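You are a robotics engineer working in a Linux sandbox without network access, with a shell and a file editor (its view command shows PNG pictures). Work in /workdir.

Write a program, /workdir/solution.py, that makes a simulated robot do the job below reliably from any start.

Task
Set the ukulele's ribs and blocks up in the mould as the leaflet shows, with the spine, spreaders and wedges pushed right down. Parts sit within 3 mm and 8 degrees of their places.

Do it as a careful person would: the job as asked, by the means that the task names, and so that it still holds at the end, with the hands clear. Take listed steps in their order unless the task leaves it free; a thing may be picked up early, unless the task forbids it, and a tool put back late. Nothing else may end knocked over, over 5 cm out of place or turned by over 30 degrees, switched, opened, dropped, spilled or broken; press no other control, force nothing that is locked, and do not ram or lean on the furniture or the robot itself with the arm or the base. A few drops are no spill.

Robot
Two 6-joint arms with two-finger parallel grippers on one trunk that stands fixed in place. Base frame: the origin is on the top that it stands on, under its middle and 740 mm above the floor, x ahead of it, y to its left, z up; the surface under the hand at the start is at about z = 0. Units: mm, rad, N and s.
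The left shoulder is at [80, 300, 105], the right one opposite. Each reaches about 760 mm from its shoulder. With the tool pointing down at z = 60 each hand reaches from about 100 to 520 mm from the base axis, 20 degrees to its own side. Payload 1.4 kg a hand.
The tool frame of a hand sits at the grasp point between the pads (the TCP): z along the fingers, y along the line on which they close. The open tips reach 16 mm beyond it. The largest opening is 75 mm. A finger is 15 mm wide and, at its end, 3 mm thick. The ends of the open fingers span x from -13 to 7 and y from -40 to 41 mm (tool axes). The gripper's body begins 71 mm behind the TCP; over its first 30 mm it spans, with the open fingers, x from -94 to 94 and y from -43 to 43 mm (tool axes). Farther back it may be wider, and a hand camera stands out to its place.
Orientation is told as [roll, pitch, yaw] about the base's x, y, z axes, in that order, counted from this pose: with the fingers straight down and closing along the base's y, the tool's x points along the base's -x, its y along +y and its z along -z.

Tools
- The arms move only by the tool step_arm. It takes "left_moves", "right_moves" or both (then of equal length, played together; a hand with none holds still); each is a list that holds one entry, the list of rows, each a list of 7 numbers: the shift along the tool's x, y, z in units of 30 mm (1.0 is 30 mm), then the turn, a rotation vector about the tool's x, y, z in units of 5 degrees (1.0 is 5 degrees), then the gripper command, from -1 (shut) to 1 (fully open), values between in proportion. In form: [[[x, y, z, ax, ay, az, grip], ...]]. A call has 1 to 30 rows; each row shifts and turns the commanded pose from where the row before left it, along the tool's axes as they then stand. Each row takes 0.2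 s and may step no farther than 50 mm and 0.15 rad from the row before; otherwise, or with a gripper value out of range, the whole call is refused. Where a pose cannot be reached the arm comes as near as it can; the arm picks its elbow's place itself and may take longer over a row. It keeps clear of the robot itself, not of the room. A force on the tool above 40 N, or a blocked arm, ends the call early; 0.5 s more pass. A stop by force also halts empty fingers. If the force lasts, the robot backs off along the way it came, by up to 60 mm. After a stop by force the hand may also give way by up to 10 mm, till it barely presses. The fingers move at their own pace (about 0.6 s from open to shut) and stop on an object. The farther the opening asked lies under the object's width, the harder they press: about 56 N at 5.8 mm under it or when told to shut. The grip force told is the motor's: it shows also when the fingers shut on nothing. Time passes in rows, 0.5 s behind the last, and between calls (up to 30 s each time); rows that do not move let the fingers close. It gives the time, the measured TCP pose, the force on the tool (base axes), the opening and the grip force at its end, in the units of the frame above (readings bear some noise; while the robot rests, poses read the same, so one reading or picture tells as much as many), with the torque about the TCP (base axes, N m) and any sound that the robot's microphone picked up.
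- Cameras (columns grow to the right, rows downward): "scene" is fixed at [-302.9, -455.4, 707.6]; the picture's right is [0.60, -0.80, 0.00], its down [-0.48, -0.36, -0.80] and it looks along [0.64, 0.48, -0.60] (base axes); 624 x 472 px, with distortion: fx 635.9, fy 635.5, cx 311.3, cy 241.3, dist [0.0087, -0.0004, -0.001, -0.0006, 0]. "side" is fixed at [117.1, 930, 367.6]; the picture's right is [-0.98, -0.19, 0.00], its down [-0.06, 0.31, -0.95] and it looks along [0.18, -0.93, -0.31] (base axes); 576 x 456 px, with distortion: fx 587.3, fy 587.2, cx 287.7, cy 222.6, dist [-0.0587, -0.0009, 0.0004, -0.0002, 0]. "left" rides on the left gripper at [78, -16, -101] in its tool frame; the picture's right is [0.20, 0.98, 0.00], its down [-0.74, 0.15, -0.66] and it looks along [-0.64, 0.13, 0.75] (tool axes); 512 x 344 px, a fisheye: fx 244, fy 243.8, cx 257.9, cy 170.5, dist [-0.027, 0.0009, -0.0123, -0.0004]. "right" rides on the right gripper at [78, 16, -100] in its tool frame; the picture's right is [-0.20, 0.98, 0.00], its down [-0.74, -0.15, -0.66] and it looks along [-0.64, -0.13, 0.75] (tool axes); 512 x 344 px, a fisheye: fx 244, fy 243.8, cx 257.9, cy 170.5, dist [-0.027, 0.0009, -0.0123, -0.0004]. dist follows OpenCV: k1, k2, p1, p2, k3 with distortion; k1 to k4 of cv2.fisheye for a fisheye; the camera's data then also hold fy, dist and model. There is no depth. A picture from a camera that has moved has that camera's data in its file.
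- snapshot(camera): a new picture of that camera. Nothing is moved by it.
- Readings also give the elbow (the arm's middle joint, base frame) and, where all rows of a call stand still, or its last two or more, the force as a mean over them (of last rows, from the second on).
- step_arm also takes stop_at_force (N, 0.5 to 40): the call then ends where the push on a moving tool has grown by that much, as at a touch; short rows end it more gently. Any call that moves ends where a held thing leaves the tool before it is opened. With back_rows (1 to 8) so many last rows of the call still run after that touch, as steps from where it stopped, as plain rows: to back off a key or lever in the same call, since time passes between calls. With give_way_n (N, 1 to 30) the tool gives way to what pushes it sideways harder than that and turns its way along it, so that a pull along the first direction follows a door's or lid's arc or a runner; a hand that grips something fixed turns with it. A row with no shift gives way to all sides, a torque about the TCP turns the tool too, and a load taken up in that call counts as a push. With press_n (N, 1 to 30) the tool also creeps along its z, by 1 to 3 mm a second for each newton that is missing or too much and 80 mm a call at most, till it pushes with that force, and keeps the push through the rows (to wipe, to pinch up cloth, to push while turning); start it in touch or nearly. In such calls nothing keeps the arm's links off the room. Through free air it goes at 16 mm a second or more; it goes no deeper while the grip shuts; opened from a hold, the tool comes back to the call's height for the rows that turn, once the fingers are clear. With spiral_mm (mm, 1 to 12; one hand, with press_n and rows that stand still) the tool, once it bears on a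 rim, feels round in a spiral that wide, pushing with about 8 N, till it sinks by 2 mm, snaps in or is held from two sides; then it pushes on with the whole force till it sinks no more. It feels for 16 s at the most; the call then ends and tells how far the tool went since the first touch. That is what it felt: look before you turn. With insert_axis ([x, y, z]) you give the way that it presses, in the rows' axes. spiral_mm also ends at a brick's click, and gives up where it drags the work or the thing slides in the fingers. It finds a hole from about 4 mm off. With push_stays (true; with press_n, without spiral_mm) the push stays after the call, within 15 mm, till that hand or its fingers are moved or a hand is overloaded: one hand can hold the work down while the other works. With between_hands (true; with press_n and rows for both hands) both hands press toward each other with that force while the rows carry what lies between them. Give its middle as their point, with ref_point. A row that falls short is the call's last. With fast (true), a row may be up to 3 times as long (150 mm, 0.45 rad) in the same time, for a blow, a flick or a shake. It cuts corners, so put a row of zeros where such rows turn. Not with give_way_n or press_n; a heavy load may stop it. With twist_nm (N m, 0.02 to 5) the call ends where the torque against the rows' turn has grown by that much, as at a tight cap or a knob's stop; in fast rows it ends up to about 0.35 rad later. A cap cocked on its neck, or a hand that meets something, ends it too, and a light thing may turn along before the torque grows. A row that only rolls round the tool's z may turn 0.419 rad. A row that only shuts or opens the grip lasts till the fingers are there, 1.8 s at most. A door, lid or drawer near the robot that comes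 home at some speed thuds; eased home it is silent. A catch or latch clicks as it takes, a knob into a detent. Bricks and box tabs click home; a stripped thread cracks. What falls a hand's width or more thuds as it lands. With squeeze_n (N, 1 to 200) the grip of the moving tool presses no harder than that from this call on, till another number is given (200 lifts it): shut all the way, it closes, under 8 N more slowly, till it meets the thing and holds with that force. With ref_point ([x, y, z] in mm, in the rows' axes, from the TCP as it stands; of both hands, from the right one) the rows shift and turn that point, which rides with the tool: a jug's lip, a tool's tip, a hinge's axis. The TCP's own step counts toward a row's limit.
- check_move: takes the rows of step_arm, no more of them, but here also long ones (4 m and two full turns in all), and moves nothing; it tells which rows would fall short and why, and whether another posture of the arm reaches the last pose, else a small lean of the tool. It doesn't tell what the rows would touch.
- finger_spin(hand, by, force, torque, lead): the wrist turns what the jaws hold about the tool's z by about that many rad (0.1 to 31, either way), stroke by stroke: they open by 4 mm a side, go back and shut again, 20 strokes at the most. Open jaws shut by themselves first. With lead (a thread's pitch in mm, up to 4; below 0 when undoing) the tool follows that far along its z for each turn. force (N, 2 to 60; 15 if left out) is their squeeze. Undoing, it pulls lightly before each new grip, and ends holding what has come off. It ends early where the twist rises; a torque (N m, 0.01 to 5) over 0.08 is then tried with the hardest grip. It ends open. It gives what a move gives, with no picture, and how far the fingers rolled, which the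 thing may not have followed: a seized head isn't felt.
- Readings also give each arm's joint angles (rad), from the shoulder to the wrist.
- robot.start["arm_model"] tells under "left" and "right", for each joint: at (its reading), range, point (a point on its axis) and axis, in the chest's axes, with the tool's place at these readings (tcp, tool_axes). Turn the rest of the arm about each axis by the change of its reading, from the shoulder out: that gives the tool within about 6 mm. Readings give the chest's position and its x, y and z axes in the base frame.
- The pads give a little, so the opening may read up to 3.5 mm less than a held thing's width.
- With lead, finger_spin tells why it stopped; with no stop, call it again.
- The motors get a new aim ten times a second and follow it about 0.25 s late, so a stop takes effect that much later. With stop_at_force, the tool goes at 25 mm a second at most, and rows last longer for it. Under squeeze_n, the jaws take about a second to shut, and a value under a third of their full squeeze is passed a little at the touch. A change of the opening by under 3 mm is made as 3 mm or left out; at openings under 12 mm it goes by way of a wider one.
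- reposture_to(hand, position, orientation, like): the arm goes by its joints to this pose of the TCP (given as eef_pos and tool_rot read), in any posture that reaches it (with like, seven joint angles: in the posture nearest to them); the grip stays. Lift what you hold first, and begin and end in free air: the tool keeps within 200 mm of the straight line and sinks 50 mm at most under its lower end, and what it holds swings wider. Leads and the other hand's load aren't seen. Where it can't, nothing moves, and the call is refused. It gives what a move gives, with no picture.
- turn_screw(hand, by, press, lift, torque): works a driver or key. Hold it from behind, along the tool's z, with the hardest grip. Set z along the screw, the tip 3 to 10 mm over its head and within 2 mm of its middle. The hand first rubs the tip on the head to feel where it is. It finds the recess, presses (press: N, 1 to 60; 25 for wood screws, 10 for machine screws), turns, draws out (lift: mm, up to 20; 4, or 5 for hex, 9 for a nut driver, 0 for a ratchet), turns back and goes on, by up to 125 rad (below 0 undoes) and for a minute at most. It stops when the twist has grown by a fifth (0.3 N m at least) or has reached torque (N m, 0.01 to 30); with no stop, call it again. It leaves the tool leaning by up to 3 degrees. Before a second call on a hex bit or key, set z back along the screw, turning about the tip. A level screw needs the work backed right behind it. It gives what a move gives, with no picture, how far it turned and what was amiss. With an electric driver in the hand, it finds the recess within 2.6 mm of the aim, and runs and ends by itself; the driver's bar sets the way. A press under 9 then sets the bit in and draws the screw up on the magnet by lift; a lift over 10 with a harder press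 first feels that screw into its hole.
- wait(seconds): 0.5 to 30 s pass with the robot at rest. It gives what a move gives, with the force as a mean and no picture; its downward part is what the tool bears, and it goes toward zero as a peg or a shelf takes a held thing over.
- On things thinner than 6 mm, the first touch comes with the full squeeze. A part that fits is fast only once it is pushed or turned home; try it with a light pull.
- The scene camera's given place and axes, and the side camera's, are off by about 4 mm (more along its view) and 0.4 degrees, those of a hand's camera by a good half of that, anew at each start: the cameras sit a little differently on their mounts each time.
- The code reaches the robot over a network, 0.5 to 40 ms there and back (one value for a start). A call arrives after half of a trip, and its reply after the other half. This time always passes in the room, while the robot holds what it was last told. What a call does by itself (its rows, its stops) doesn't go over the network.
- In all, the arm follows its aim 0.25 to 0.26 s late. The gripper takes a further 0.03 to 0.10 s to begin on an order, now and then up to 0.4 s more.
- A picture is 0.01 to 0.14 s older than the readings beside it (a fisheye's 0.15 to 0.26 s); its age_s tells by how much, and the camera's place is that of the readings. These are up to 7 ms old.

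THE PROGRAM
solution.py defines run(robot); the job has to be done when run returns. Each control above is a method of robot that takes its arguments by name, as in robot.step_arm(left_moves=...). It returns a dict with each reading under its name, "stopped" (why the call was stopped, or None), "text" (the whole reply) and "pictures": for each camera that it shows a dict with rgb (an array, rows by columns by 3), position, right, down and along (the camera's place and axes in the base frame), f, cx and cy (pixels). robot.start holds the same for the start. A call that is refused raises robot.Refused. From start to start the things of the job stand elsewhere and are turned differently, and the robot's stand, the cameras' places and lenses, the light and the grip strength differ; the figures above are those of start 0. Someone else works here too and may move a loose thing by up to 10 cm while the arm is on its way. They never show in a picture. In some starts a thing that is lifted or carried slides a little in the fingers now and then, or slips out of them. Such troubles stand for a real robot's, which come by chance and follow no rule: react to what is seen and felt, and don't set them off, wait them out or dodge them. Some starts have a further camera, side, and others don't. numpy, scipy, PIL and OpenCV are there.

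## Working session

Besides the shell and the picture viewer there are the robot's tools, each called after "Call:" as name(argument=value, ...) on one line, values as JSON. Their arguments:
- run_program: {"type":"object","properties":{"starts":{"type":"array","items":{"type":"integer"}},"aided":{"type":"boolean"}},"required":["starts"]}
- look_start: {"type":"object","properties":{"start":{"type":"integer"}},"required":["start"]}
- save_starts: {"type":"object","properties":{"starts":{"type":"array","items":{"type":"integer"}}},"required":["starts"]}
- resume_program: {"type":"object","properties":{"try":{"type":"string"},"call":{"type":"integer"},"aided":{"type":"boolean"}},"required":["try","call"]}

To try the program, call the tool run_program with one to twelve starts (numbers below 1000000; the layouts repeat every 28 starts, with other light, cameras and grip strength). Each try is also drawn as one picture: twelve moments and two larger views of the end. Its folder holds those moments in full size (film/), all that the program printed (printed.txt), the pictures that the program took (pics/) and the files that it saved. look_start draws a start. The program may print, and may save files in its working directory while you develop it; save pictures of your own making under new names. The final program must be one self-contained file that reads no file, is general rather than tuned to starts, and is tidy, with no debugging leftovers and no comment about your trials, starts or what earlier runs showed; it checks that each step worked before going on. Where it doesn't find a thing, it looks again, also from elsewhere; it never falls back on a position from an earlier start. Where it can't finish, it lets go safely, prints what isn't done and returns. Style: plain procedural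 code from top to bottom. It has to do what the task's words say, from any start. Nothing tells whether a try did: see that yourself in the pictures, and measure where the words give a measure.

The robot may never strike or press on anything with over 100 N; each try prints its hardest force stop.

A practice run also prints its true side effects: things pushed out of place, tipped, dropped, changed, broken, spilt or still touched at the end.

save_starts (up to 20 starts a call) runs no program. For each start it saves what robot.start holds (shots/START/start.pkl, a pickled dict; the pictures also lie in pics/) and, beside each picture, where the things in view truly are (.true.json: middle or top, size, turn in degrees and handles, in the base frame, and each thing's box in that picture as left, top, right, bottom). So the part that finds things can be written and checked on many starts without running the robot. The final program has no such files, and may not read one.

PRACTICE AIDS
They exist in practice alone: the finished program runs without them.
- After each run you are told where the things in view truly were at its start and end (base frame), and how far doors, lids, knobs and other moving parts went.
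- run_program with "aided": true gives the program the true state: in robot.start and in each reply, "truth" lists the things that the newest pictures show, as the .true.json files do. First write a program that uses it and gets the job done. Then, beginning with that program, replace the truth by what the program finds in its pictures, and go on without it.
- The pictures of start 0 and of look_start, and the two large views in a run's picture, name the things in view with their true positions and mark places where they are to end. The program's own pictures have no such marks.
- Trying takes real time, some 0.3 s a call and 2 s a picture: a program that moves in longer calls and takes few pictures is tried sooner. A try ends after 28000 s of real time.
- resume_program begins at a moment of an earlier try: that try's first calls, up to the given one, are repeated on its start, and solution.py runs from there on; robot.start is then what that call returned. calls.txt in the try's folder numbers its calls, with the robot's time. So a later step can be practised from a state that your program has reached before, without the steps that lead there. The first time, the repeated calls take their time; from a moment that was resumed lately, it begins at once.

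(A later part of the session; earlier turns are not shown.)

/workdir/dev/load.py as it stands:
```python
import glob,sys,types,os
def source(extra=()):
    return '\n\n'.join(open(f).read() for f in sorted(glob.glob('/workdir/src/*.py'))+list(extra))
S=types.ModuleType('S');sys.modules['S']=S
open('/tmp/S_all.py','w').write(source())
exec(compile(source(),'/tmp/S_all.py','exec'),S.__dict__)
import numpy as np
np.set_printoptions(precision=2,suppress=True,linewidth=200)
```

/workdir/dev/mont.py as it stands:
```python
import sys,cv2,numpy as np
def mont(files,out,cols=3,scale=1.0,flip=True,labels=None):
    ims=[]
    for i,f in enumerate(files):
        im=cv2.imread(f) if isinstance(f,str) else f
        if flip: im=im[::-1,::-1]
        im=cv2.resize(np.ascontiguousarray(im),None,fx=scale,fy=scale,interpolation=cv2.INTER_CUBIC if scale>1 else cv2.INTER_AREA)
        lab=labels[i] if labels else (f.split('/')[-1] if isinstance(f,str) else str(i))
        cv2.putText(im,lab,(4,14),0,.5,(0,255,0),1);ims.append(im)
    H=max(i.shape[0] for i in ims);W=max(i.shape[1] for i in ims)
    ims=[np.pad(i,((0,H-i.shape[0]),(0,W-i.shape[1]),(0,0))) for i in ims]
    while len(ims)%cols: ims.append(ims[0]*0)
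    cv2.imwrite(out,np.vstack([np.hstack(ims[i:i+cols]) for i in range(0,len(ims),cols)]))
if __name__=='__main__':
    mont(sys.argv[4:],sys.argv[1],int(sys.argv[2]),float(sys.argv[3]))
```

```bash
cd /workdir && cat src/50_motion.py src/60_looking.py
```

```text
# ---------------------------------------------------------------------------------------------
# Moving without touching anything
# ---------------------------------------------------------------------------------------------

PARKED = np.array([1.1, -0.55, 2.05, 1.25, 0.0, 0.0])
TRAVEL_MARGIN = 14.0
FAR = 40.0
WORK_AREA_SIDE = 490.0


def where_is(arm):
    return tool_pose(arm, arm.joints, arm.slack) @ arm.trim


def other_arm(job, arm):
    return job.arms[job.arms[0] is arm]


def grip_value(opening):
    return float(np.clip(2 * opening / WIDEST - 1, -1, 1))


def send(job, arm, commands, **options):
    """Command these joint angles, one a row, and take in the readings."""
    rows = []
    for joints in commands:
        for pose in between(arm.command, links(arm, joints)[-1], 28.0):
            step = untwist(inverse(arm.command) @ pose)
            rows.append([*(step[:3] / 30).tolist(), *(np.degrees(step[3:]) / 5).tolist(), arm.grip])
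            arm.command = pose
    for first in range(0, len(rows), 30):
        try:
            job.reply = job.robot.step_arm(**{arm.name + "_moves": [rows[first:first + 30]]},
                                           **options)
        except job.robot.Refused as refusal:
            raise Setback(f"the robot refused a move: {refusal}") from None
        if job.reply["stopped"]:
            arm.command = read_pose(job.reply, arm.name)
            break
    arm.joints = solve_joints(arm, read_pose(job.reply, arm.name))
    arm.opening = job.reply[arm.name + "_opening"]
    if not job.reply["stopped"]:
        arm.slack = np.tanh(3 * (commands[-1] - arm.joints) / FRICTION)


def against_friction(arm, path):
    """The commands that make the joints, which trail them and have play, follow a path."""
    backlash = arm.errors[3]
    resting = arm.joints - backlash * arm.slack
    command = arm.joints + np.clip(solve_joints(arm, arm.command) - arm.joints, *arm.lag)
    commands = []
    for joints in path:
        moving = np.abs(joints - resting) > 0.0015
        lead = np.where(joints > resting, arm.lag[1] + backlash, arm.lag[0] - backlash)
        command = np.where(moving, joints + lead, command)
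        resting = np.where(moving, joints, resting)
        commands.append(np.clip(command, *arm.limits.T))
    return commands


def follow(job, arm, path):
    """Move through free air along a path of readings, and learn how the joints trail."""
    if joint_room(arm, np.array(path)).min() < 0:
        raise Setback("a pose is out of reach")
    before, commands = arm.joints, against_friction(arm, path)
    send(job, arm, commands)
    check_move_ended(job, arm)
    lag = np.clip(commands[-1] - arm.joints, -2 * FRICTION, 2 * FRICTION)
    for joint in np.flatnonzero(np.abs(arm.joints - before) > 0.004):
        way = int(commands[-1][joint] > path[-1][joint])
        arm.lag[way, joint] += 0.3 * (lag[joint] - arm.lag[way, joint])
    arm.lag = np.clip(arm.lag, [-1.8 * FRICTION, 0.3 * FRICTION], [-0.3 * FRICTION, 1.8 * FRICTION])


def check_move_ended(job, arm):
    if job.reply["stopped"]:
        raise Setback(job.reply["stopped"])


def glide(job, arm, goal, spacing=8.0):
    """Move the tool straight to a pose."""
    follow(job, arm, joints_for(arm, between(where_is(arm), goal, spacing) @ inverse(arm.trim)))


def tube(line, radius):
    centres = along(line, 15.0)[0]
    ways = unit(np.array([w for w in itertools.product((-1, 0, 1), repeat=3) if any(w)], float))
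    return (centres[:, None] + radius * ways).reshape(-1, 3)


def obstacles(job, arm, ignored=()):
    """Points on all that the hand must not touch, from the lowest to the highest."""
    other = other_arm(job, arm)
    bones = [joint[:3, 3] for joint in links(other, other.joints if other.parked else
                                             PARKED * [other.side, 1, 1, 1, 1, 1])]
    robot = [tube([(0, 0, 0), (0, 0, 80)], 55), tube([(0, 0, 80), (0, 0, 400)], 28),
             tube([arm.foot, arm.foot + (0, 0, 110)], 48), tube(bones[:5], 55),
             tube(bones[4:], 90)]
    points = [apply(arm.base @ twist(arm.errors[0]), np.vstack(robot)), job.surroundings]
    points += [apply(thing.pose, thing.shape.skin) for thing in job.things
               if thing.pose is not None and thing is not arm.held
               and not any(thing is other for other in ignored)]
    points = np.vstack(points).astype(np.float32)
    return points[points[:, Z].argsort()]


@functools.lru_cache(None)
def hand_hulls(opening):
    return [(corners, np.unique(ConvexHull(corners).equations.round(4), axis=0))
            for corners in gripper_pieces(opening)]


def clearance(points, pose, opening, load=None, enough=FAR):
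    """The distance, up to enough, from the hand at this pose to the points and the table.

    load is a shape in the hand, with its pose there.
    """
    hulls = hand_hulls(round(opening))
    corners = np.vstack([piece for piece, _ in hulls])
    if load is not None:
        shape, in_hand = load
        corners = np.vstack([corners, apply(in_hand, shape.points[::4])])
    placed = apply(pose, corners)
    low, high = placed.min(0) - enough, placed.max(0) + enough
    points = points[slice(*np.searchsorted(points[:, Z], [low[Z], high[Z]]))]
    points = points[((points[:, :2] > low[:2]) & (points[:, :2] < high[:2])).all(1)]
    points = apply(inverse(pose), points)
    least = min(enough, placed[:, Z].min())
    for piece, planes in hulls if len(points) else ():
        near = points[((points > piece.min(0) - least) & (points < piece.max(0) + least)).all(1)]
        least = (near @ planes[:, :3].T + planes[:, 3]).max(1).min(initial=least)
    if load is not None and len(points) and least > 0:
        distances = shape.tree.query(apply(inverse(in_hand), points), distance_upper_bound=least)
        least = distances[0].min(initial=least)
    return least


def joint_line(arm, start, end, spacing):
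    """Readings from start (left out) to end, so that the hand goes about spacing mm a step."""
    probes = links(arm, np.linspace(start, end, 6))[-1]
    steps = untwist(inverse(probes[:-1]) @ probes[1:])
    length = np.maximum(norm(steps[:, :3], axis=1), 200 * norm(steps[:, 3:], axis=1)).max() * 5
    return np.linspace(start, end, int(length / spacing) + 2)[1:]


def detours(start, goal):
    """Lists of readings to pass on the way, the most direct first."""
    yield []
    rise, draw_in = np.array([0, -1, 0, 0, 0, 0]), np.array([0, -1.3, 1, 0, 0, 0])
    for up in (0.1, 0.2, 0.35):
        yield [(start + goal) / 2 + up * rise]
        yield [start + up * rise, goal + up * rise]
    chance = np.random.default_rng(0)
    for count in range(150):
        vias = [start, goal] if count % 2 else [start + chance.random() * (goal - start)]
        yield [via + 0.4 * chance.random() * rise + 0.5 * chance.random() * draw_in
               + chance.normal(0, 0.1, 6) for via in vias]


def find_way(job, arm, goal, points):
    load = None if arm.held is None else (arm.held.shape, arm.in_hand)
    opening = arm.opening if arm.held else (arm.grip + 1) * WIDEST / 2

    def room(pose, enough):
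        return clearance(points, pose, opening, load, enough)

    ends = tool_pose(arm, np.array([arm.joints, goal]))
    end_rooms = np.array([room(pose, TRAVEL_MARGIN) for pose in ends]) - 1
    for vias in detours(arm.joints, goal):
        stops = [arm.joints, *vias, goal]
        if vias and joint_room(arm, np.array(vias)).min() < 0.04:
            continue
        poses = tool_pose(arm, np.vstack([joint_line(arm, a, b, 9.0)
                                          for a, b in zip(stops, stops[1:])]))
        from_ends = norm(poses[:, None, :3, 3] - ends[:, :3, 3], axis=-1)
        needed = np.minimum((end_rooms + 0.1 * from_ends).min(1), TRAVEL_MARGIN)
        order = np.random.default_rng(0).permutation(len(poses))
        if all(room(poses[k], TRAVEL_MARGIN) >= needed[k] for k in order):
            return stops
    return None


def travel(job, arm, goal):
    """Go to the goal readings round all that is known to be in the way."""
    stops = find_way(job, arm, goal, obstacles(job, arm))
    if stops is None:
        raise Setback("there is no free way for the hand")
    arm.parked, arm.trim = False, np.eye(4)
    path = np.vstack([joint_line(arm, a, b, 24.0) for a, b in zip(stops, stops[1:])])
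    first, last = (arm.joints + path[0]) / 2, path[-2:].mean(0)
    follow(job, arm, [first, *path[:-1], last, goal])


def park(job, arm):
    if not arm.parked:
        travel(job, arm, PARKED * [arm.side, 1, 1, 1, 1, 1])
        arm.parked = True


def take_turn(job, arm):
    """Make room for this arm."""
    park(job, other_arm(job, arm))
# ---------------------------------------------------------------------------------------------
# Looking with the hand cameras
# ---------------------------------------------------------------------------------------------

SAFE_HEIGHT = 120.0
WORK_AREA = np.array([[-380.0, -450.0], [300.0, 450.0]])


def blockers(job, *ignored):
    return [apply(thing.pose, thing.shape.faces) for thing in job.things
            if thing.pose is not None and not any(thing is other for other in ignored)]


def assembly(job):
    return [job.mould] + [part for part in job.parts if part.seated]


def snapshot(job, camera):
    return job.robot.snapshot(camera=camera)["pictures"][camera]


def calibrate_mount(arm, pictures):
    """Find where the camera truly sits on the hand from its pictures of the open fingers."""
    views = [new_view(picture, arm.mount) for picture in pictures]
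    found = fit(views, fingers_shape(arm.opening), np.eye(4), [2.5] * 3 + [0.002] * 3, arm.mount,
                sigmas=(9, 7, 5, *NARROWING))
    if found.quality > 0.3:
        arm.mount = inverse(found.pose) @ arm.mount
    arm.eye = views[0]
    mask_gripper(arm.eye, arm.mount, 0.0)


def anchor(job, arm, view):
    """Place the view's camera. Where it shows the mould, that fixes it and teaches the arm."""
    tool = tool_pose(arm, view.joints, view.slack) @ view.trim
    view.pose = tool @ arm.mount
    if arm.held is not None:
        arm.held.pose = tool @ arm.in_hand
    spread = 1.5 * tool_spread(arm, view.joints, view.slack)
    marks = assembly(job)
    found = fit_widely(view, joined(marks), np.eye(4), spread, tool, blockers(job, *marks))
    view.quality, view.count = found.quality, found.count
    view.fixed = found.quality > 0.5 and found.count > (60 if len(arm.sightings) > 3 else 250)
    if view.fixed:
        tool = inverse(found.pose) @ tool
        weight = np.linalg.cholesky(inverse(found.covariance + np.diag(ARM_NOISE ** 2))).T
        arm.sightings.append((view.joints, view.slack, tool, weight))
        calibrate(arm)
    view.tool, view.pose = tool, tool @ arm.mount
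    if arm.held is not None:
        arm.held.pose = tool @ arm.in_hand


def look(job, arm):
    view = new_view(snapshot(job, arm.name), None)
    view.joints, view.slack, view.trim = arm.joints, arm.slack, arm.trim
    mask_gripper(view, arm.mount, arm.opening)
    anchor(job, arm, view)
    if view.fixed:
        arm.trim = inverse(tool_pose(arm, arm.joints, arm.slack)) @ view.tool
    return view


def lookouts(arm):
    """Many postures with the hand well above the parts and looking down."""
    chance = np.random.default_rng(1)
    joints = chance.uniform([-2.9, -0.9, 0.3, 0, -0.5, -2], [2.9, 1.3, 2.7, 0, 0.5, 2], (120000, 6))
    joints[:, 3] = np.pi - chance.uniform(-0.2, 0.8, len(joints)) - joints[:, 1] - joints[:, 2]
    joints = joints[joint_room(arm, joints) > 0.08]
    height = apply(links(arm, joints)[-1], np.array([[0, 0, FINGERTIP], [100, 0, -75]]))[..., Z]
    return joints[(height.min(1) > SAFE_HEIGHT + 15) & (height[:, 0] < 300)]


def view_worth(arm, cameras, points):
    """How well each camera pose shows each point, from 0 to 1."""
    rays = points - cameras[:, None, :3, 3]
    usable = cv2.erode(arm.eye.usable, np.ones((25, 25), np.uint8))
    shown = at_pixels(usable, to_pixels(arm.eye.lens, rays @ cameras[:, :3, :3]))
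    distance = norm(rays, axis=-1)
    steep = np.clip((-rays[..., Z] / distance - 0.35) / 0.3, 0, 1)
    return shown * steep * np.minimum(1, 230 / distance) ** 1.5


def look_at(job, arm, points, weights=1.0, earlier=()):
    """Look at the points from where they show best, apart from the earlier views."""
    take_turn(job, arm)
    cameras = tool_pose(arm, arm.lookouts) @ arm.mount
    near = norm(cameras[:, None, :2, 3] - points[::4, :2], axis=-1).min(1) < 300
    joints, cameras = arm.lookouts[near][:5000], cameras[near][:5000]
    worth = (view_worth(arm, cameras, points) * weights).sum(1)
    for view in earlier:
        worth *= 1 - 0.8 * np.exp(-(norm(cameras[:, :3, 3] - view.pose[:3, 3], axis=1) / 110) ** 2)
    worth /= 1 + 0.03 * np.abs(joints - arm.joints).sum(1)
    if arm.held is None:
        arm.grip = -1.0
    in_the_way = obstacles(job, arm)
    for k in np.argsort(-worth)[:400]:
        if worth[k] > 0 and clearance(in_the_way, cameras[k] @ inverse(arm.mount), 30) >= FAR:
            travel(job, arm, joints[k])
            return look(job, arm)
    raise Setback("there is no free place to look from")


def find_mould(view):
    """The mould's pose in the base frame, as one view shows it, and how well it fits."""
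    shape, area = mould_shape(), np.array([[100.0, -450.0], [600.0, 450.0]])
    best = SimpleNamespace(quality=0.0)
    for pose in search_plan([(plan_edges([view], MOULD_TOP, area), shape.top)], area[0], 5):
        for flip in (0, np.pi):
            found = fit([view], shape, pose @ spin(Z, flip), (20, 20, 10, 0.05, 0.05, 0.1))
            best = max(best, found, key=lambda result: result.quality)
    return best


def fixed_views(job):
    """Pictures of the fixed cameras, placed by the mould."""
    views = []
    for camera in job.fixed_cameras:
        picture = snapshot(job, camera)
        view = new_view(picture, job.arms[0].base @ camera_pose(picture))
        found = fit_widely(view, job.mould.shape, np.eye(4), (6, 6, 6, 0.01, 0.01, 0.01),
                           np.eye(4))
        view.pose = inverse(found.pose) @ view.pose
        views += [view] * bool(found.quality > 0.45)
    return views


def locate_mould(job):
    """Tie both arms' frames to the mould, from the fixed cameras or else from the hands."""
    def pictures():
        for camera in job.fixed_cameras:
            yield snapshot(job, camera)
        for spot in itertools.product((260, 330), (0, 150, -150)):
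            arm = job.arms[spot[Y] < 0]
            take_turn(job, arm)
            swing = np.arctan2(spot[Y] - arm.foot[Y], spot[X] - arm.foot[X])
            travel(job, arm, np.array([swing, -0.25, 1.6, 1.45, 0, 0]))
            yield snapshot(job, arm.name)

    best = SimpleNamespace(quality=0.0)
    for picture in pictures():
        found = find_mould(new_view(picture, camera_pose(picture)))
        best = max(best, found, key=lambda result: result.quality)
        if best.quality > 0.6:
            break
    if best.quality < 0.4:
        raise Setback("the mould was not found")
    mould = shift(*best.pose[:2, 3]) @ spin(Z, np.arctan2(best.pose[Y, X], best.pose[X, X]))
    for arm in job.arms:
        arm.base = inverse(mould)
    job.mould.pose = np.eye(4)
    fence = np.meshgrid(range(60, 400, 10), [-WORK_AREA_SIDE, WORK_AREA_SIDE], range(0, 300, 10))
    job.surroundings = np.stack(fence, -1).reshape(-1, 3)


def locate_leaflet(job):
    """The leaflet stands behind the mould; its place matters only as an obstacle."""
    leaflet = job.leaflet
    leaflet.pose = shift(MOULD_HALF[X] + 20)
    for view in fixed_views(job)[:1]:
        spread = (10, 30, 0.5, 0.002, 0.005, 0.03)
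        found = fit_widely(view, leaflet.shape, leaflet.pose, spread, leaflet.pose,
                           blockers(job, leaflet), good=1.0)
        if found.quality > 0.45:
            leaflet.pose = found.pose


def survey(job, count, area=WORK_AREA):
    """Look over an area with both hands; count is the number of views for each."""
    xs, ys = np.meshgrid(*(np.arange(low + 60, high - 40, 45) for low, high in area.T))
    spots = level(np.column_stack([xs.ravel(), ys.ravel()]), 40)
    spots = spots[(np.abs(spots[:, :2]) > MOULD_HALF).any(1)
                  & ((spots[:, X] < MOULD_HALF[X] + 20) | (np.abs(spots[:, Y]) > LEAFLET[0] / 2))]
    need, views = np.ones(len(spots)), []
    for arm in sorted(job.arms, key=lambda arm: arm.parked):
        own = []
        while len(arm.sightings) < 4:
            if len(own) == 9:
                raise Setback(f"the {arm.name} hand's camera cannot make out the mould")
            own.append(look_at(job, arm, job.mould.shape.points[::20], earlier=own))
        mine, theirs = (norm(spots - apply(a.base, a.foot[None]), axis=1)
                        for a in (arm, other_arm(job, arm)))
        nearer = np.clip(0.5 + (theirs - mine) / 200, 0, 1)
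        for k in range(len(own) + count):
            if k == len(own):
                own.append(look_at(job, arm, spots, need * nearer, own))
            need *= 1 - 0.7 * view_worth(arm, own[k].pose[None], spots)[0]
        for view in own:
            if not view.fixed:
                anchor(job, arm, view)
        views += own
    return views


def set_out(robot):
    """Raise and park both arms, and learn where the cameras and the mould are."""
    start = robot.start
    job = SimpleNamespace(robot=robot, reply=start, surroundings=np.zeros((0, 3)),
                          arms=[new_arm(start, name) for name in ("left", "right")])
    job.fixed_cameras = [camera for camera in ("scene", "side") if camera in start["pictures"]]
    job.mould = SimpleNamespace(name="mould", shape=mould_shape(), pose=None)
    job.leaflet = SimpleNamespace(name="leaflet", shape=leaflet_shape(), pose=None)
    job.parts = list_parts()
    job.holders = [SimpleNamespace(name="wedge holder", kind="holder", shape=block_shape(*HOLDER),
                                   pose=None) for _ in range(2)]
    job.things = [job.mould, job.leaflet, *job.parts, *job.holders]
    for arm in job.arms:
        follow(job, arm, joint_line(arm, arm.joints, arm.joints - [0, 0.25, 0, 0, 0, 0], 20.0))
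        follow(job, arm, joint_line(arm, arm.joints, np.append(arm.joints[0], PARKED[1:]), 24.0))
        calibrate_mount(arm, [start["pictures"][arm.name], snapshot(job, arm.name)])
        arm.lookouts = lookouts(arm)
        park(job, arm)
    locate_mould(job)
    locate_leaflet(job)
    return job
```

```bash
cd /workdir && cat src/65_finding.py src/70_planning.py src/75_handling.py dev/tail.py dev/ex9.py dev/ex10.py dev/build.py
```

```text
# ---------------------------------------------------------------------------------------------
# Finding the parts
# ---------------------------------------------------------------------------------------------

ON_TABLE = np.array([4.0, 4.0, 0.4, 0.004, 0.004, 0.08])
VIEW_DOUBT = np.array([1.5, 1.5, 1.0, 0.005, 0.005, 0.01])
LEAST_LIKENESS = 0.36
COARSE = (4.0, 3.0, 2.0, 1.5, 1.5)
HALF_TURN = spin(Z, np.pi)


def new_part(name, kind, shape, place, crosswise=False):
    goal = shift(*place) @ spin(Z, np.pi / 2 * crosswise)
    return SimpleNamespace(name=name, kind=kind, shape=shape, goal=goal, pose=None, seated=False,
                           reversible=kind not in ("rib", "spine"))


def list_parts():
    """The parts in the leaflet's order."""
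    parts = [new_part(f"{name} rib", "rib", rib_shape(side), (0, side * RIB_MIDDLE, MOULD_FLOOR))
             for name, side in (("left", 1), ("right", -1))]
    parts += [new_part(f"{name} block", "block", block_shape(width, thickness, BLOCK_HEIGHT),
                       (x, 0, GROOVE_FLOOR), True)
              for name, width, thickness, x in (("neck", 38, 17.6, 106), ("tail", 30, 16, -107))]
    parts += [new_part("spine", "spine", spine_shape(), (SPINE_MIDDLE, 0, GROOVE_FLOOR))]
    parts += [new_part(f"{name} spreader", "spreader", spreader_shape(length),
                       (SPINE_MIDDLE + x, 0, MOULD_FLOOR), True)
              for name, length, x in zip(("long", "short", "medium"), (151.5, 98, 115.4),
                                         SPINE_NOTCHES)]
    parts += [new_part(f"{name} wedge", "wedge", wedge_shape(), (x, 0, GROOVE_FLOOR))
              for name, x in (("neck", 91.0), ("tail", -92.7))]
    return parts


def best_views(views, place, count):
    """The nearest views that have this place in the picture."""
    showing = [view for view in views if at_pixels(view.usable, project(view, place))]
    return sorted(showing, key=lambda view: norm(view.pose[:3, 3] - place))[:count]


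def overlaps(job, thing, pose):
    """Whether the thing, at this pose, would stand in something that is known."""
    points = apply(pose, thing.shape.skin[::5])
    return any((other.shape.tree.query(apply(inverse(other.pose), points),
                                       distance_upper_bound=3)[0] < 3).mean() > 0.2
               for other in job.things if other.pose is not None and other is not thing)


def likeness(views, shape, pose, hiding):
    """How well the shape's edges of every direction lie on edges, from 0 to 1."""
    found, count = np.zeros((2, 3))
    for view in views:
        near = fit([view], shape, pose, VIEW_DOUBT, blockers=hiding, sigmas=(2.0, 1.5, 1.0)).pose
        index = visible_edges(view, shape, near, hiding)
        if len(index):
            weights, share = match_edges(view, shape, near, index, 0.8)[3:]
            axis = np.abs(shape.tangents[index]).argmax(1)
            found += np.bincount(axis, weights * share, 3)
            count += np.bincount(axis, share, 3)
    return np.prod((found + 1) / (count + 6)) ** (1 / 3)


def suggestions(job, things, views, area, count):
    """Poses for the things that the edges at their tops and at their feet suggest."""
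    known = blockers(job) if len(views) > 1 else ()
    maps = functools.lru_cache(None)(lambda z: plan_edges(views, z, area, known))
    for thing in things:
        top = thing.shape.top
        for pose in search_plan([(maps(top[0][0][Z]), top), (maps(0), top)], area[0], count):
            if not overlaps(job, thing, pose):
                yield thing, pose
                if thing.kind == "spine":
                    yield thing, pose @ HALF_TURN


def accept_clearest(job, suggested, views):
    """Give their poses to the things that fit the views best."""
    fits = []
    for thing, pose in suggested:
        shown, hiding = best_views(views, pose[:3, 3] + [0, 0, 30], 5), blockers(job)
        found = fit(shown, thing.shape, pose, ON_TABLE, blockers=hiding, sigmas=COARSE)
        if found.quality > 0.25:
            fits.append((likeness(shown, thing.shape, found.pose, hiding), thing, found.pose))
    fits.sort(key=lambda found: -found[0])
    for score, thing, pose in fits:
        clear = score > max(0.8 * fits[0][0], LEAST_LIKENESS)
        if clear and thing.pose is None and not overlaps(job, thing, pose):
            thing.pose, thing.likeness = pose, score


def unplaced(things):
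    return [thing for thing in things if thing.pose is None]


def find_things(job, things, views, area=WORK_AREA):
    """Search all the views together for the things, then each by itself for the rest."""
    for thing in things:
        thing.pose = None
    for groups, count in (([views], 8), ([[view] for view in views], 3)):
        while missing := unplaced(things):
            accept_clearest(job, [pair for group in groups
                                  for pair in suggestions(job, missing, group, area, count)], views)
            if len(unplaced(things)) == len(missing):
                break
# ---------------------------------------------------------------------------------------------
# Choosing a hand and a grip
# ---------------------------------------------------------------------------------------------

STANDOFF = 45.0
TILTS = np.radians([0, 8, -8, 16, -16, 24, -24, 32, -32, 40, -40])
LEAST_ROOM = 2.0
PAD = 7.0


def handles(part):
    """Where the part can be taken: a frame on its top with y across it, the width there, the
    depths to which the fingertips may reach, and a cost."""
    length, thickness, height = np.ptp(part.shape.points, axis=0)
    if part.kind == "rib":
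        line = rib_line(np.sign(part.goal[Y, 3]), RIB_THICKNESS / 2)
        for k in range(25, 39):
            heading = np.arctan2(*(line[k + 1] - line[k - 1])[::-1])
            yield (shift(*line[k], height) @ spin(Z, heading), RIB_THICKNESS, (14, 12),
                   0.1 * abs(k - 31))
    elif part.kind in ("block", "wedge"):
        across_mould = part.kind == "block"
        for turned, width in ((True, length), (False, thickness)):
            for x in (0, -3, 3):
                yield (shift(z=height) @ spin(Z, turned * np.pi / 2) @ shift(x), width,
                       (34, 28, 22, 16, 11), 3 * (turned != across_mould) + 0.1 * abs(x))
    else:
        for x in (0, -10, 10, -20, 20) if part.kind == "spreader" else (-4, -12, -20, -30):
            yield shift(x, 0, height), thickness, (26, 22, 18, 14), 0.04 * abs(x)


def grips(part):
    """The tool's poses in the part's frame, with their widths and costs."""
    options = [(top @ turn @ DOWN @ shift(z=depth - PAD) @ spin(Y, tilt) @ shift(z=PAD - FINGERTIP),
                width, cost + 4 * tilt ** 2 + 25 / depth)
               for top, width, depths, cost in handles(part)
               for turn in (np.eye(4), HALF_TURN) for tilt in TILTS for depth in depths]
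    return [np.array(column) for column in zip(*options)]


def awkwardness(arm, tools, rise):
    """A cost for working at these tool poses and up to rise above; infinite if out of reach."""
    joints = joints_for(arm, np.stack([tools, shift(z=rise) @ tools]))
    room = joint_room(arm, joints).min(0)
    stretch = np.nan_to_num(joints[..., 2]).min(0)
    cost = 10 * np.maximum(0, 0.15 - room) + 3 * np.maximum(0, 0.8 - stretch)
    return np.where(room > 0.04, cost, np.inf)


def room_above(points, tool, opening, rise):
    """The hand's least clearance on its way straight down to the tool pose."""
    return min(clearance(points, shift(z=z) @ tool, opening, enough=8.0)
               for z in (0, 6, 14, rise / 2, rise))


def tightness(room):
    return np.inf if room < LEAST_ROOM else 0.06 * max(0, 6 - room) ** 2


def plan_carry(job, part, source, targets, rise):
    """The cheapest way for one hand to take the part at source and set it down at a target."""
    holds, widths, costs = grips(part)
    options = []
    for arm in job.arms:
        taking = costs + awkwardness(arm, source @ holds, STANDOFF)
        for target in targets:
            total = taking + awkwardness(arm, target @ holds, rise)
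            options += [(total[k], arm, target, k) for k in np.flatnonzero(np.isfinite(total))]
    points = {arm.name: obstacles(job, arm, [part]) for arm in job.arms}
    best = None
    for cost, arm, target, k in sorted(options, key=lambda option: option[0]):
        if best is not None and cost >= best.cost:
            break
        cost += tightness(room_above(points[arm.name], target @ holds[k], widths[k] + 8, rise))
        for gap in (20, 14, 9) if np.isfinite(cost) else ():
            room = room_above(points[arm.name], source @ holds[k], widths[k] + gap, STANDOFF)
            total = cost + tightness(room) + 0.05 * (20 - gap)
            if total < (np.inf if best is None else best.cost):
                best = SimpleNamespace(arm=arm, hold=holds[k], width=widths[k], target=target,
                                       opening=widths[k] + gap, rise=rise, cost=total)
            if room >= 6:
                break
    return best


def goal_poses(part):
    return [part.goal, part.goal @ HALF_TURN][:1 + part.reversible]


def hover_rise(job, part):
    """How far above its goal the part clears all that it has to pass."""
    plan = apply(part.goal, part.shape.points)[:, :2]
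    around = np.vstack([apply(thing.pose, thing.shape.skin) for thing in job.things
                        if thing is job.mould or getattr(thing, "seated", False)])
    near = cKDTree(plan).query(around[:, :2], distance_upper_bound=15)[0] < 15
    return around[near, Z].max() + 10 - part.goal[Z, 3]
# ---------------------------------------------------------------------------------------------
# Taking, carrying and letting go
# ---------------------------------------------------------------------------------------------

IN_GRIP = np.array([2.0, 0.3, 2.0, 0.008, 0.04, 0.015])


def set_fingers(job, arm, opening):
    arm.grip = grip_value(opening)
    send(job, arm, [solve_joints(arm, arm.command)] * 3)


def measure_held(job, arm):
    """Look at the part in the hand; give the view."""
    part, view = arm.held, look(job, arm)
    found = fit_widely(view, part.shape, part.pose, IN_GRIP, view.tool, blockers(job, part), 0.5)
    view.held = found
    part.pose, arm.in_hand = found.pose, inverse(view.tool) @ found.pose
    return view


def take(job, part, plan):
    arm = plan.arm
    take_turn(job, arm)
    arm.grip = grip_value(plan.opening)
    travel(job, arm, joints_for(arm, shift(z=STANDOFF) @ part.pose @ plan.hold))
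    view = look(job, arm)
    found = fit_widely(view, part.shape, part.pose, (3, 3, 1, 0.006, 0.006, 0.04), part.pose,
                       blockers(job, part))
    print("  take", part.name, found.quality, found.count, _six(inverse(part.pose) @ found.pose))
    part.pose = found.pose
    glide(job, arm, shift(z=STANDOFF - 10) @ part.pose @ plan.hold, 5.0)
    glide(job, arm, part.pose @ plan.hold, 5.0)
    off = untwist(inverse(part.pose @ plan.hold) @ where_is(arm)) * [1, 0, 1, 0, 1, 0]
    set_fingers(job, arm, 0.0)
    print("  opening", arm.opening, off)
    arm.held, arm.in_hand = part, inverse(plan.hold @ twist(off))
    glide(job, arm, shift(z=STANDOFF) @ where_is(arm), 6.0)


def bring_to(job, arm, pose, spacing=5.0):
    """Move the held part straight to a pose."""
    glide(job, arm, pose @ inverse(arm.in_hand), spacing)


def push(job, arm, poses, force, point=(0, 0, 0), torque=(0, 0, 0)):
    """Lead the held part along poses while a force on its point, and a torque, build up."""
    path = joints_for(arm, np.array(poses) @ inverse(arm.trim @ arm.in_hand))
    lead = deflection(arm, path[-1], force, apply(poses[-1], np.array([point], float)), torque)
    commands = path + np.linspace(arm.lead, lead, len(path) + 1)[1:]
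    arm.lead = lead
    send(job, arm, np.clip(commands, *arm.limits.T))
    check_move_ended(job, arm)
    arm.held.pose = where_is(arm) @ arm.in_hand
# ---- development tail: logging and checkpoints (never part of the final program) ----
import pickle as _pk, time as _time, os as _os, sys as _sys, glob as _glob, traceback as _tb
np.set_printoptions(precision=2, suppress=True, linewidth=200)
_L = dict(views=[], moves=[], notes=[]); _N = [0]; _J = [None]
def _six(T):
    v = untwist(T); return np.r_[v[:3], np.degrees(v[3:])]
class _Robot:
    def __init__(s, r): s._r = r; s.start = r.start; s.Refused = r.Refused; s.truth = r.start.get('truth')
    def __getattr__(s, k):
        f = getattr(s._r, k)
        def g(**kw):
            out = f(**kw); _N[0] += 1
            if 'truth' in out: s.truth = out['truth']
            if out.get('stopped'): print(f'   [{_N[0]}] STOP', out['stopped'][:230])
            if 'sound' in out.get('text', '') or 'microphone' in out.get('text', ''): print(f'   [{_N[0]}] SOUND', [l for l in out['text'].split('\n') if 'sound' in l or 'microphone' in l])
            if 'out of reach' in out.get('text', '') or 'short' in out.get('text', '')[:300]: print(f'   [{_N[0]}] REACH', out['text'][:200].replace('\n', ' '))
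            return out
        return g
def _state(job): return [(t.name, None if t.pose is None else t.pose.copy()) for t in job.things]
_send = send
def send(job, arm, commands, **o):
    q0 = arm.joints; _J[0] = job
    _send(job, arm, commands, **o); r = job.reply; h = arm.name
    _L['moves'].append(dict(n=_N[0], arm=h, cmd=np.array(commands[-1]), q0=q0, q=arm.joints, F=r[h + '_wrist_force'], M=r[h + '_wrist_torque'], op=arm.opening, t=r['t'], stop=r['stopped'], tool=where_is(arm), rows=len(commands)))
_look = look
def look(job, arm):
    pred = where_is(arm); v = _look(job, arm)
    _L['views'].append(dict(n=_N[0], arm=arm.name, lens=v.lens, pose=v.pose, tool=v.tool, pred=pred, mount=arm.mount, opening=arm.opening, fixed=v.fixed, quality=v.quality, count=v.count, things=_state(job), held=arm.held and arm.held.name, in_hand=arm.in_hand, q=arm.joints, slack=arm.slack, truth=job.robot.truth, base=arm.base @ twist(arm.errors[0])))
    v.n = _N[0]
    if _VERBOSE: print(f'   [{_N[0]}] look {arm.name} q={v.quality:.2f} n={v.count:.0f} {"fixed" if v.fixed else "FREE"}', _six(inverse(pred) @ v.tool))
    return v
def _checkpoint(job, tag):
    r = job.robot; job.robot = None
    _pk.dump((job, _N[0]), open(f'ck_{_N[0]:04d}_{tag.replace(" ", "_")}.pkl', 'wb')); job.robot = r
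    print(f'== checkpoint call {_N[0]} t={job.reply["t"]} {tag}')
def _resume(robot):
    d, n = open('/workdir/dev/resume.txt').read().split()
    job, n = _pk.load(open(_glob.glob(f'/workdir/runs/{d}/ck_{int(n):04d}_*.pkl')[0], 'rb'))
    assert abs(job.reply['t'] - robot.start['t']) < 31, 'wrong checkpoint'
    job.robot = robot; _N[0] = n; return job
def _finish():
    _pk.dump(_L, open('log.pkl', 'wb'))
_VERBOSE = True
def _rep(job, arm, tag, ref=None):
    ih = arm.in_hand; v = measure_held(job, arm); p = arm.held; ref = p.goal if ref is None else ref
    if (ref[:3, 0] @ p.pose[:3, 0]) < 0: e = _six(shift(*-ref[:3, 3]) @ p.pose @ HALF_TURN @ inverse(ref) @ shift(*ref[:3, 3]))
    else: e = _six(shift(*-ref[:3, 3]) @ p.pose @ inverse(ref) @ shift(*ref[:3, 3]))
    _L['views'][-1].update(things=_state(job), in_hand=arm.in_hand)
    print(f' [{_N[0]}] {tag}: {e} q{v.quality:.2f}/{v.held.quality:.2f} n{v.count:.0f}/{v.held.count:.0f} slip{_six(arm.in_hand @ inverse(ih))[[0, 2, 4]]} F{np.array(job.reply[arm.name + "_wrist_force"]).round()}')
    return e
def _pos(job, arm, tag, ref=None):
    v = look(job, arm); p = arm.held; ref = p.goal if ref is None else ref; P = p.pose
    if (ref[:3, 0] @ P[:3, 0]) < 0: P = P @ HALF_TURN
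    e = _six(shift(*-ref[:3, 3]) @ P @ inverse(ref) @ shift(*ref[:3, 3]))
    print(f' [{_N[0]}] {tag}: {e} q{v.quality:.2f} F{np.array(job.reply[arm.name + "_wrist_force"]).round()}')
    return e
def run(robot):
    robot=_Robot(robot);globals()['_VERBOSE']=False
    try:
        job=set_out(robot);views=survey(job,5)
        job.parts=list_parts();job.holders=[SimpleNamespace(name='holder',kind='holder',shape=block_shape(*HOLDER),pose=None) for _ in 'ab']
        job.things+=job.parts+job.holders;P=job.parts[:8]+job.holders
        find_things(job,P,views)
        for h,w in zip(sorted(job.holders,key=lambda h:-h.pose[1,3]),job.parts[8:]):w.pose=shift(*h.pose[:2,3],4)
        _checkpoint(job,'found')
        arm=job.arms[0];take_turn(job,arm);arm.grip=grip_value(45)
        G=shift(-132,0,50)@DOWN@spin(Z,np.pi/2)
        if joint_room(arm,joints_for(arm,shift(z=40)@G))<.1:G=G@HALF_TURN
        travel(job,arm,joints_for(arm,shift(z=40)@G));look(job,arm);glide(job,arm,shift(z=-4)@G)
        arm.grip=-1;c=solve_joints(arm,arm.command);send(job,arm,[c]*6);print('opening',arm.opening);c=arm.joints.copy();D=[]
        for j,a in enumerate((.04,.05,.06,.12,.12,.15)):
            for f in(.5,1,.5,0,-.5,-1,-.5,0):
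                k=c.copy();k[j]+=a*f;send(job,arm,[k]*4);r=job.reply
                D.append((j,k,arm.joints,r['left_wrist_force'],r['left_wrist_torque']))
        _pk.dump((arm,D),open('stiff.pkl','wb'));print(job.reply['text'])
        arm.grip=grip_value(45);send(job,arm,[c]*4);glide(job,arm,shift(z=40)@G)
        arm.grip=-1;glide(job,arm,shift(z=20)@G)
        r=robot.step_arm(left_moves=[[[0,0,0,0,0,0,-1]]*10],press_n=8);print(r['text'])
        r=robot.step_arm(left_moves=[[[0,0,0,0,0,0,-1]]*3]);print(r['left_eef_pos'],r['left_wrist_force'])
        r=robot.step_arm(left_moves=[[[0,0,-.3,0,0,0,-1]]*4]);print(r['left_eef_pos'],r['left_wrist_force'])
    finally:_finish()
def naive(job,p,plan,play=True):
    arm=plan.arm;G=plan.target
    _rep(job,arm,'hover')
    for z in {'rib':(60,),'block':(plan.rise,10),'spine':(plan.rise-5,10),'spreader':(61,41),'wedge':(plan.rise-3,46)}[p.kind]:
        off=shift(-np.sign(G[0,3])*3*(p.kind in('block','wedge') and z>50))
        bring_to(job,arm,shift(z=z)@off@G,3);_pos(job,arm,f'at {z:.0f}')
    bring_to(job,arm,shift(z=z)@G,3);_pos(job,arm,'again')
    _checkpoint(job,p.name+' hover')
    bring_to(job,arm,G,3);e=_pos(job,arm,'down')
    for k in range(3):
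        push(job,arm,[G]*3,(0,0,-7));e=_pos(job,arm,'push')
        if e[2]<2:break
        for a in np.arange(8)*np.pi/2.5:push(job,arm,[G]*2,np.linalg.inv(G[:3,:3])@[0,0,-7]+(2.5+k)*np.array([np.cos(a),np.sin(a),0]))
    if e[2]<2 and play:
        for F in((4,0,-2),(-4,0,-2),(0,4,-2),(0,-4,-2)):push(job,arm,[G]*3,F);_pos(job,arm,str(F))
    push(job,arm,[G]*3,(0,0,-10));_rep(job,arm,'seat')
    push(job,arm,[p.pose]*3,(0,0,0));set_fingers(job,arm,plan.width+8);arm.held=None;glide(job,arm,shift(z=40)@where_is(arm))
    v=look(job,arm);f=fit([v],p.shape,p.pose,(2,2,2,.02,.02,.02),blockers=blockers(job,p));print('  final',round(f.quality,2),round(f.count),_six(shift(*-G[:3,3])@f.pose@inverse(G)@shift(*G[:3,3])));p.pose=f.pose;p.seated=True
    _checkpoint(job,p.name+' done')
def run(robot):
    robot=_Robot(robot);globals()['_VERBOSE']=False
    try:
        job=_resume(robot)
        for p in [p for p in job.parts if not p.seated][:3]:
            plan=job.plan=plan_carry(job,p,p.pose,goal_poses(p),hover_rise(job,p));arm=plan.arm
            take(job,p,plan);_rep(job,arm,'lifted',p.pose)
            travel(job,arm,joints_for(arm,shift(z=plan.rise)@plan.target@inverse(arm.in_hand)))
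            naive(job,p,plan)
    finally:_finish()
import sys,glob
s='\n\n'.join(open(f).read() for f in sorted(glob.glob('/workdir/src/*.py'))+['/workdir/dev/'+a+'.py' for a in sys.argv[1:]])
compile(s,'solution.py','exec');open('/workdir/solution.py','w').write(s);print(len(s.split('\n')),'lines')
import builtins,dis,types
ns={};exec(compile(s,'solution.py','exec'),ns)
def walk(c):
    for i in dis.get_instructions(c):
        if i.opname=='LOAD_GLOBAL' and i.argval not in ns and not hasattr(builtins,i.argval):print('UNDEFINED',i.argval,'in',c.co_name)
    for k in c.co_consts:
        if isinstance(k,types.CodeType):walk(k)
walk(compile(s,'solution.py','exec'))
for f in sorted(glob.glob('/workdir/src/*.py')):
    for n,l in enumerate(open(f)):
        if len(l)>101:print('LONG',f[13:],n+1)
```

```bash
cd /workdir && cat dev/show.py dev/t24.py; ls runs
```

```text
import load
from S import *
from mont import mont
import pickle,json,glob
def rgb(view):
    return np.clip(view.colours[...,:3]@np.linalg.inv(CHANNELS[:3]).T,0,255).astype(np.uint8)
def draw(view,items,s=2,crop=None,blockers=None,flip=True,mask=False):
    """items: (shape,pose)"""
    im=rgb(view)[...,::-1].copy()
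    if mask: im[view.usable==0]=im[view.usable==0]//2+np.array([60,0,60],np.uint8)
    im=cv2.resize(im,None,fx=s,fy=s,interpolation=cv2.INTER_CUBIC)
    B=[apply(T,h.faces) for h,T in items] if blockers is None else blockers
    for h,T in items:
        i=visible_edges(view,h,T,B)
        for u in np.round((project(view,apply(T,h.points[i]))+.5)*s-.5).astype(int): cv2.circle(im,(int(u[0]),int(u[1])),1 if s>2 else 0,(255,255,0),-1)
    if flip and view.lens['model']=='fisheye': im=im[::-1,::-1]
    if crop: im=im[int(crop[1]*s):int(crop[3]*s),int(crop[0]*s):int(crop[2]*s)]
    return np.ascontiguousarray(im)
def start(s): return pickle.load(open(f'/workdir/shots/{s}/start.pkl','rb'))
def truth(s):
    seen={}
    for f in sorted(glob.glob(f'/workdir/shots/{s%28}/pics/*.true.json')):
        for t in json.load(open(f))['things']: seen[(t['name'],tuple(t['centre']))]=t
    return list(seen.values())
def mouldxy(s):
    w=np.array([t['centre'] for t in truth(s) if 'wedge' in t['name']]).mean(0)
    return np.array([w[0]-65,w[1],0])
def six(T):
    v=untwist(T);return np.r_[v[:3],np.degrees(v[3:])]
import os
def runlog(d): return pickle.load(open(f'/workdir/runs/{d}/log.pkl','rb'))
def logview(d,e,mask=True):
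    f=picfiles(d)[e['n']]
    v=new_view(dict(e['lens'],rgb=cv2.imread(f)[...,::-1]),e['pose'])
    if mask:mask_gripper(v,e['mount'],e['opening'])
    v.fixed=e['fixed'];v.n=e['n'];v.tool=e['tool'];return v
@functools.lru_cache(None)
def picfiles(d):
    calls=[l.split() for l in open(f'/workdir/runs/{d}/calls.txt')];n=[int(c[0]) for c in calls if 'snapshot' in c[3]]
    F=sorted((f for f in glob.glob(f'/workdir/runs/{d}/pics/*.png') if int(os.path.basename(f).split('_')[0])>0),key=lambda f:int(os.path.basename(f).split('_')[0]))
    return dict(zip(n[::-1],F[::-1]))
def surveyviews(d):
    L={e['n']:e for e in runlog(d)['views']};V=[]
    for n,T,f in pickle.load(open(f'/workdir/runs/{d}/views.pkl','rb')):v=logview(d,L[n]);v.pose=T;v.fixed=f;V.append(v)
    return V,dict(L[n]['things'])
def truepose(s,key):
    t=[t for t in truth(s) if key in t['name']][0];c=np.array(t['centre'])-mouldxy(s);return shift(c[0],c[1])@spin(Z,np.radians(t['yaw']))
def grid(ims,cols,out='/workdir/v/a.png'):
    ims=list(ims)+[ims[0]*0]*(-len(ims)%cols);cv2.imwrite(out,np.vstack([np.hstack(ims[i:i+cols]) for i in range(0,len(ims),cols)]))
@functools.lru_cache(None)
def shapes():
    P={p.name:p.shape for p in list_parts()};P.update(mould=mould_shape(),leaflet=leaflet_shape(),holder=block_shape(*HOLDER));P['wedge holder']=P['holder'];return P
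def overlay(d,n,s=2,crop=None,only=None):
    e=[e for e in runlog(d)['views'] if e['n']==n][0];v=logview(d,e);H=shapes()
    its=[(H[k],T) for k,T in e['things'] if T is not None];B=[apply(T,h.faces) for h,T in its]
    if only is not None:its=[(H[k],T) for k,T in e['things'] if T is not None and any(o in k for o in only)]
    im=draw(v,its,s,crop,blockers=B);cv2.putText(im,str(n),(5,15),0,.5,(0,255,255),1);return im
import sys,time;sys.path.insert(0,'/workdir/dev')
from show import *
def truejob(s):
    st=start(s%28);job=SimpleNamespace(arms=[new_arm(st,n) for n in('left','right')]);m=mouldxy(s)
    for a in job.arms:a.base=shift(*-m);a.joints=PARKED*[a.side,1,1,1,1,1];a.parked=True
    job.mould=SimpleNamespace(name='mould',shape=mould_shape(),pose=np.eye(4));job.leaflet=SimpleNamespace(name='leaflet',shape=leaflet_shape(),pose=shift(163))
    job.surroundings=np.stack(np.meshgrid(range(60,400,10),[-490,490],range(0,300,10)),-1).reshape(-1,3)
    job.parts=list_parts();job.holders=[SimpleNamespace(name='holder',shape=block_shape(*HOLDER),pose=shift(65,y)) for y in(152,-152)]
    T=truth(s)
    for p in job.parts:
        if p.kind=='rib':
            sg=np.sign(p.goal[1,3]);t=[t for t in T if 'rib' in t['name'] and (t['centre'][1]-m[1])*sg>0][0];c=np.array(t['centre'])-m
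            p.pose=shift(c[0],c[1])@spin(Z,np.radians(t['yaw'])-sg*np.pi/2)@shift(0,sg*9.5)
        elif p.kind=='wedge':p.pose=shift(65,152 if 'neck' in p.name else -152,4)
        else:p.pose=truepose(s,p.name)
    job.things=[job.mould,job.leaflet]+job.parts+job.holders;return job
if __name__=='__main__':
  for s in map(int,sys.argv[1:]):
    job=truejob(s);o=[];t0=time.time()
    for p in job.parts:
        r=hover_rise(job,p);b=plan_carry(job,p,p.pose,goal_poses(p),r)
        if b is None:o.append('--NONE--')
        else:
            tilt=np.degrees(np.arcsin(b.hold[2,0]));tip=(b.hold@[0,0,16,1])[2]
            o.append(f'{b.arm.name[0]}{b.cost:.1f}/{tilt:.0f}/w{b.width:.0f}/d{np.ptp(p.shape.points[:,2])-tip:.0f}')
        p.pose=p.goal;p.seated=True
    print(s,mouldxy(s)[:2],' '.join(o),f'{time.time()-t0:.0f}s',flush=True)
003_start0
004_start2
004_start24
005_start2
006_start5
007_start2
007_start30
008_start0
008_start25
009_start25
009_start6
010_start1
010_start10
010_start19
010_start6
011_start2
012_start2
013_start2
014_start2
015_start2
```

View /workdir/start0/pics/000_scene.png

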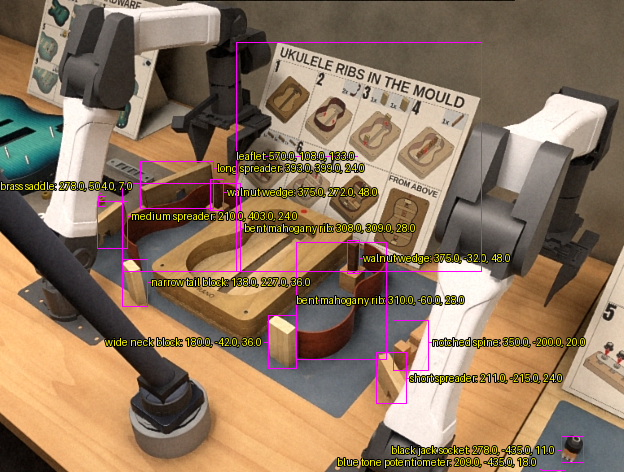

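```bash
cd /workdir && cat shots/2/pics/000_scene.true.json | head -c 3500; ls runs/015_start2 runs/015_start2/film; cat dev/load.py dev/ed.py
```

```text
{"time_s": 0.0, "things": [{"name": "bent mahogany rib", "centre": [310.0, -160.0, 28.0], "size": [80.0, 236.0, 55.0], "yaw": -90.0, "tilt": 0, "foot_top_z": [0.0, 55.0], "box": [269, 218, 354, 281]}, {"name": "bent mahogany rib", "centre": [310.0, 200.0, 28.0], "size": [80.0, 236.0, 55.0], "yaw": 90.0, "tilt": 180, "foot_top_z": [0.0, 55.0], "box": [159, 275, 247, 345]}, {"name": "wide neck block", "centre": [155.0, -135.0, 36.0], "size": [38.0, 18.0, 72.0], "yaw": -117.0, "tilt": 0, "foot_top_z": [0.0, 72.0], "box": [348, 256, 367, 289]}, {"name": "narrow tail block", "centre": [123.0, 49.0, 36.0], "size": [30.0, 16.0, 72.0], "yaw": 175.0, "tilt": 0, "foot_top_z": [0.0, 72.0], "box": [302, 299, 318, 336]}, {"name": "notched spine", "centre": [368.0, -305.0, 20.0], "size": [171.0, 18.0, 40.0], "yaw": 80.0, "tilt": 0, "foot_top_z": [0.0, 40.0], "box": [309, 198, 365, 232]}, {"name": "long spreader", "centre": [379.0, 308.0, 24.0], "size": [152.0, 16.0, 47.0], "yaw": -31.0, "tilt": 0, "foot_top_z": [0.0, 47.0], "box": [124, 294, 138, 360]}, {"name": "short spreader", "centre": [101.0, -144.0, 24.0], "size": [98.0, 16.0, 47.0], "yaw": 98.0, "tilt": 0, "foot_top_z": [0.0, 47.0], "box": [363, 265, 389, 304]}, {"name": "medium spreader", "centre": [211.0, 294.0, 24.0], "size": [116.0, 16.0, 47.0], "yaw": -9.0, "tilt": 0, "foot_top_z": [0.0, 47.0], "box": [167, 336, 204, 392]}, {"name": "walnut wedge", "centre": [375.0, -132.0, 48.0], "size": [12.0, 14.0, 87.0], "yaw": 0.0, "tilt": 0, "foot_top_z": [4.0, 91.0], "box": [284, 214, 292, 238]}, {"name": "walnut wedge", "centre": [375.0, 172.0, 48.0], "size": [12.0, 14.0, 87.0],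 "yaw": 0.0, "tilt": 0, "foot_top_z": [4.0, 91.0]}, {"name": "brass saddle", "centre": [278.0, 356.0, 7.0], "size": [18.0, 15.0, 14.0], "yaw": -90.0, "tilt": 0, "foot_top_z": [0.0, 14.0], "box": [133, 364, 146, 376]}, {"name": "silver bridge bar", "centre": [387.0, 440.0, 6.0], "size": [28.0, 128.0, 12.0], "yaw": 0.0, "tilt": 0, "foot_top_z": [0.0, 12.0], "box": [36, 344, 103, 387]}, {"name": "black tailpiece", "centre": [330.0, 440.0, 6.0], "size": [24.0, 108.0, 12.0], "yaw": 0.0, "tilt": 0, "foot_top_z": [0.0, 12.0], "box": [57, 361, 113, 399]}, {"name": "brass saddle", "centre": [278.0, 404.0, 7.0], "size": [18.0, 15.0, 14.0], "yaw": -90.0, "tilt": 0, "foot_top_z": [0.0, 14.0], "box": [111, 377, 124, 390]}, {"name": "brass thumb nut", "centre": [228.0, 358.0, 5.0], "size": [18.0, 17.0, 10.0], "yaw": -90.0, "tilt": 0, "foot_top_z": [0.0, 10.0], "box": [149, 379, 159, 389]}, {"name": "brass saddle", "centre": [278.0, 452.0, 7.0], "size": [18.0, 15.0, 14.0], "yaw": -90.0, "tilt": 0, "foot_top_z": [0.0, 14.0], "box": [87, 391, 101, 404]}]}runs/015_start2:
calls.txt
ck_0115_right_rib_hover.pkl
ck_0153_right_rib_done.pkl
film
film.png
log.pkl
pics
printed.txt
solution.py

runs/015_start2/film:
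00_163s.png
01_174s.png
02_174s.png
03_185s.png
04_185s.png
05_195s.png
06_195s.png
07_205s.png
08_205s.png
09_216s.png
10_216s.png
11_223s.png
import glob,sys,types,os
def source(extra=()):
    return '\n\n'.join(open(f).read() for f in sorted(glob.glob('/workdir/src/*.py'))+list(extra))
S=types.ModuleType('S');sys.modules['S']=S
open('/tmp/S_all.py','w').write(source())
exec(compile(source(),'/tmp/S_all.py','exec'),S.__dict__)
import numpy as np
np.set_printoptions(precision=2,suppress=True,linewidth=200)
def sub(p,old,new):
    p='/workdir/src/'+p;s=open(p).read();assert s.count(old)==1,(s.count(old),old);open(p,'w').write(s.replace(old,new))
def cut(p,a,b,new):
    p='/workdir/src/'+p;s=open(p).read();i=s.index(a);j=s.index(b,i) if b else len(s);open(p,'w').write(s[:i]+new+s[j:])
```

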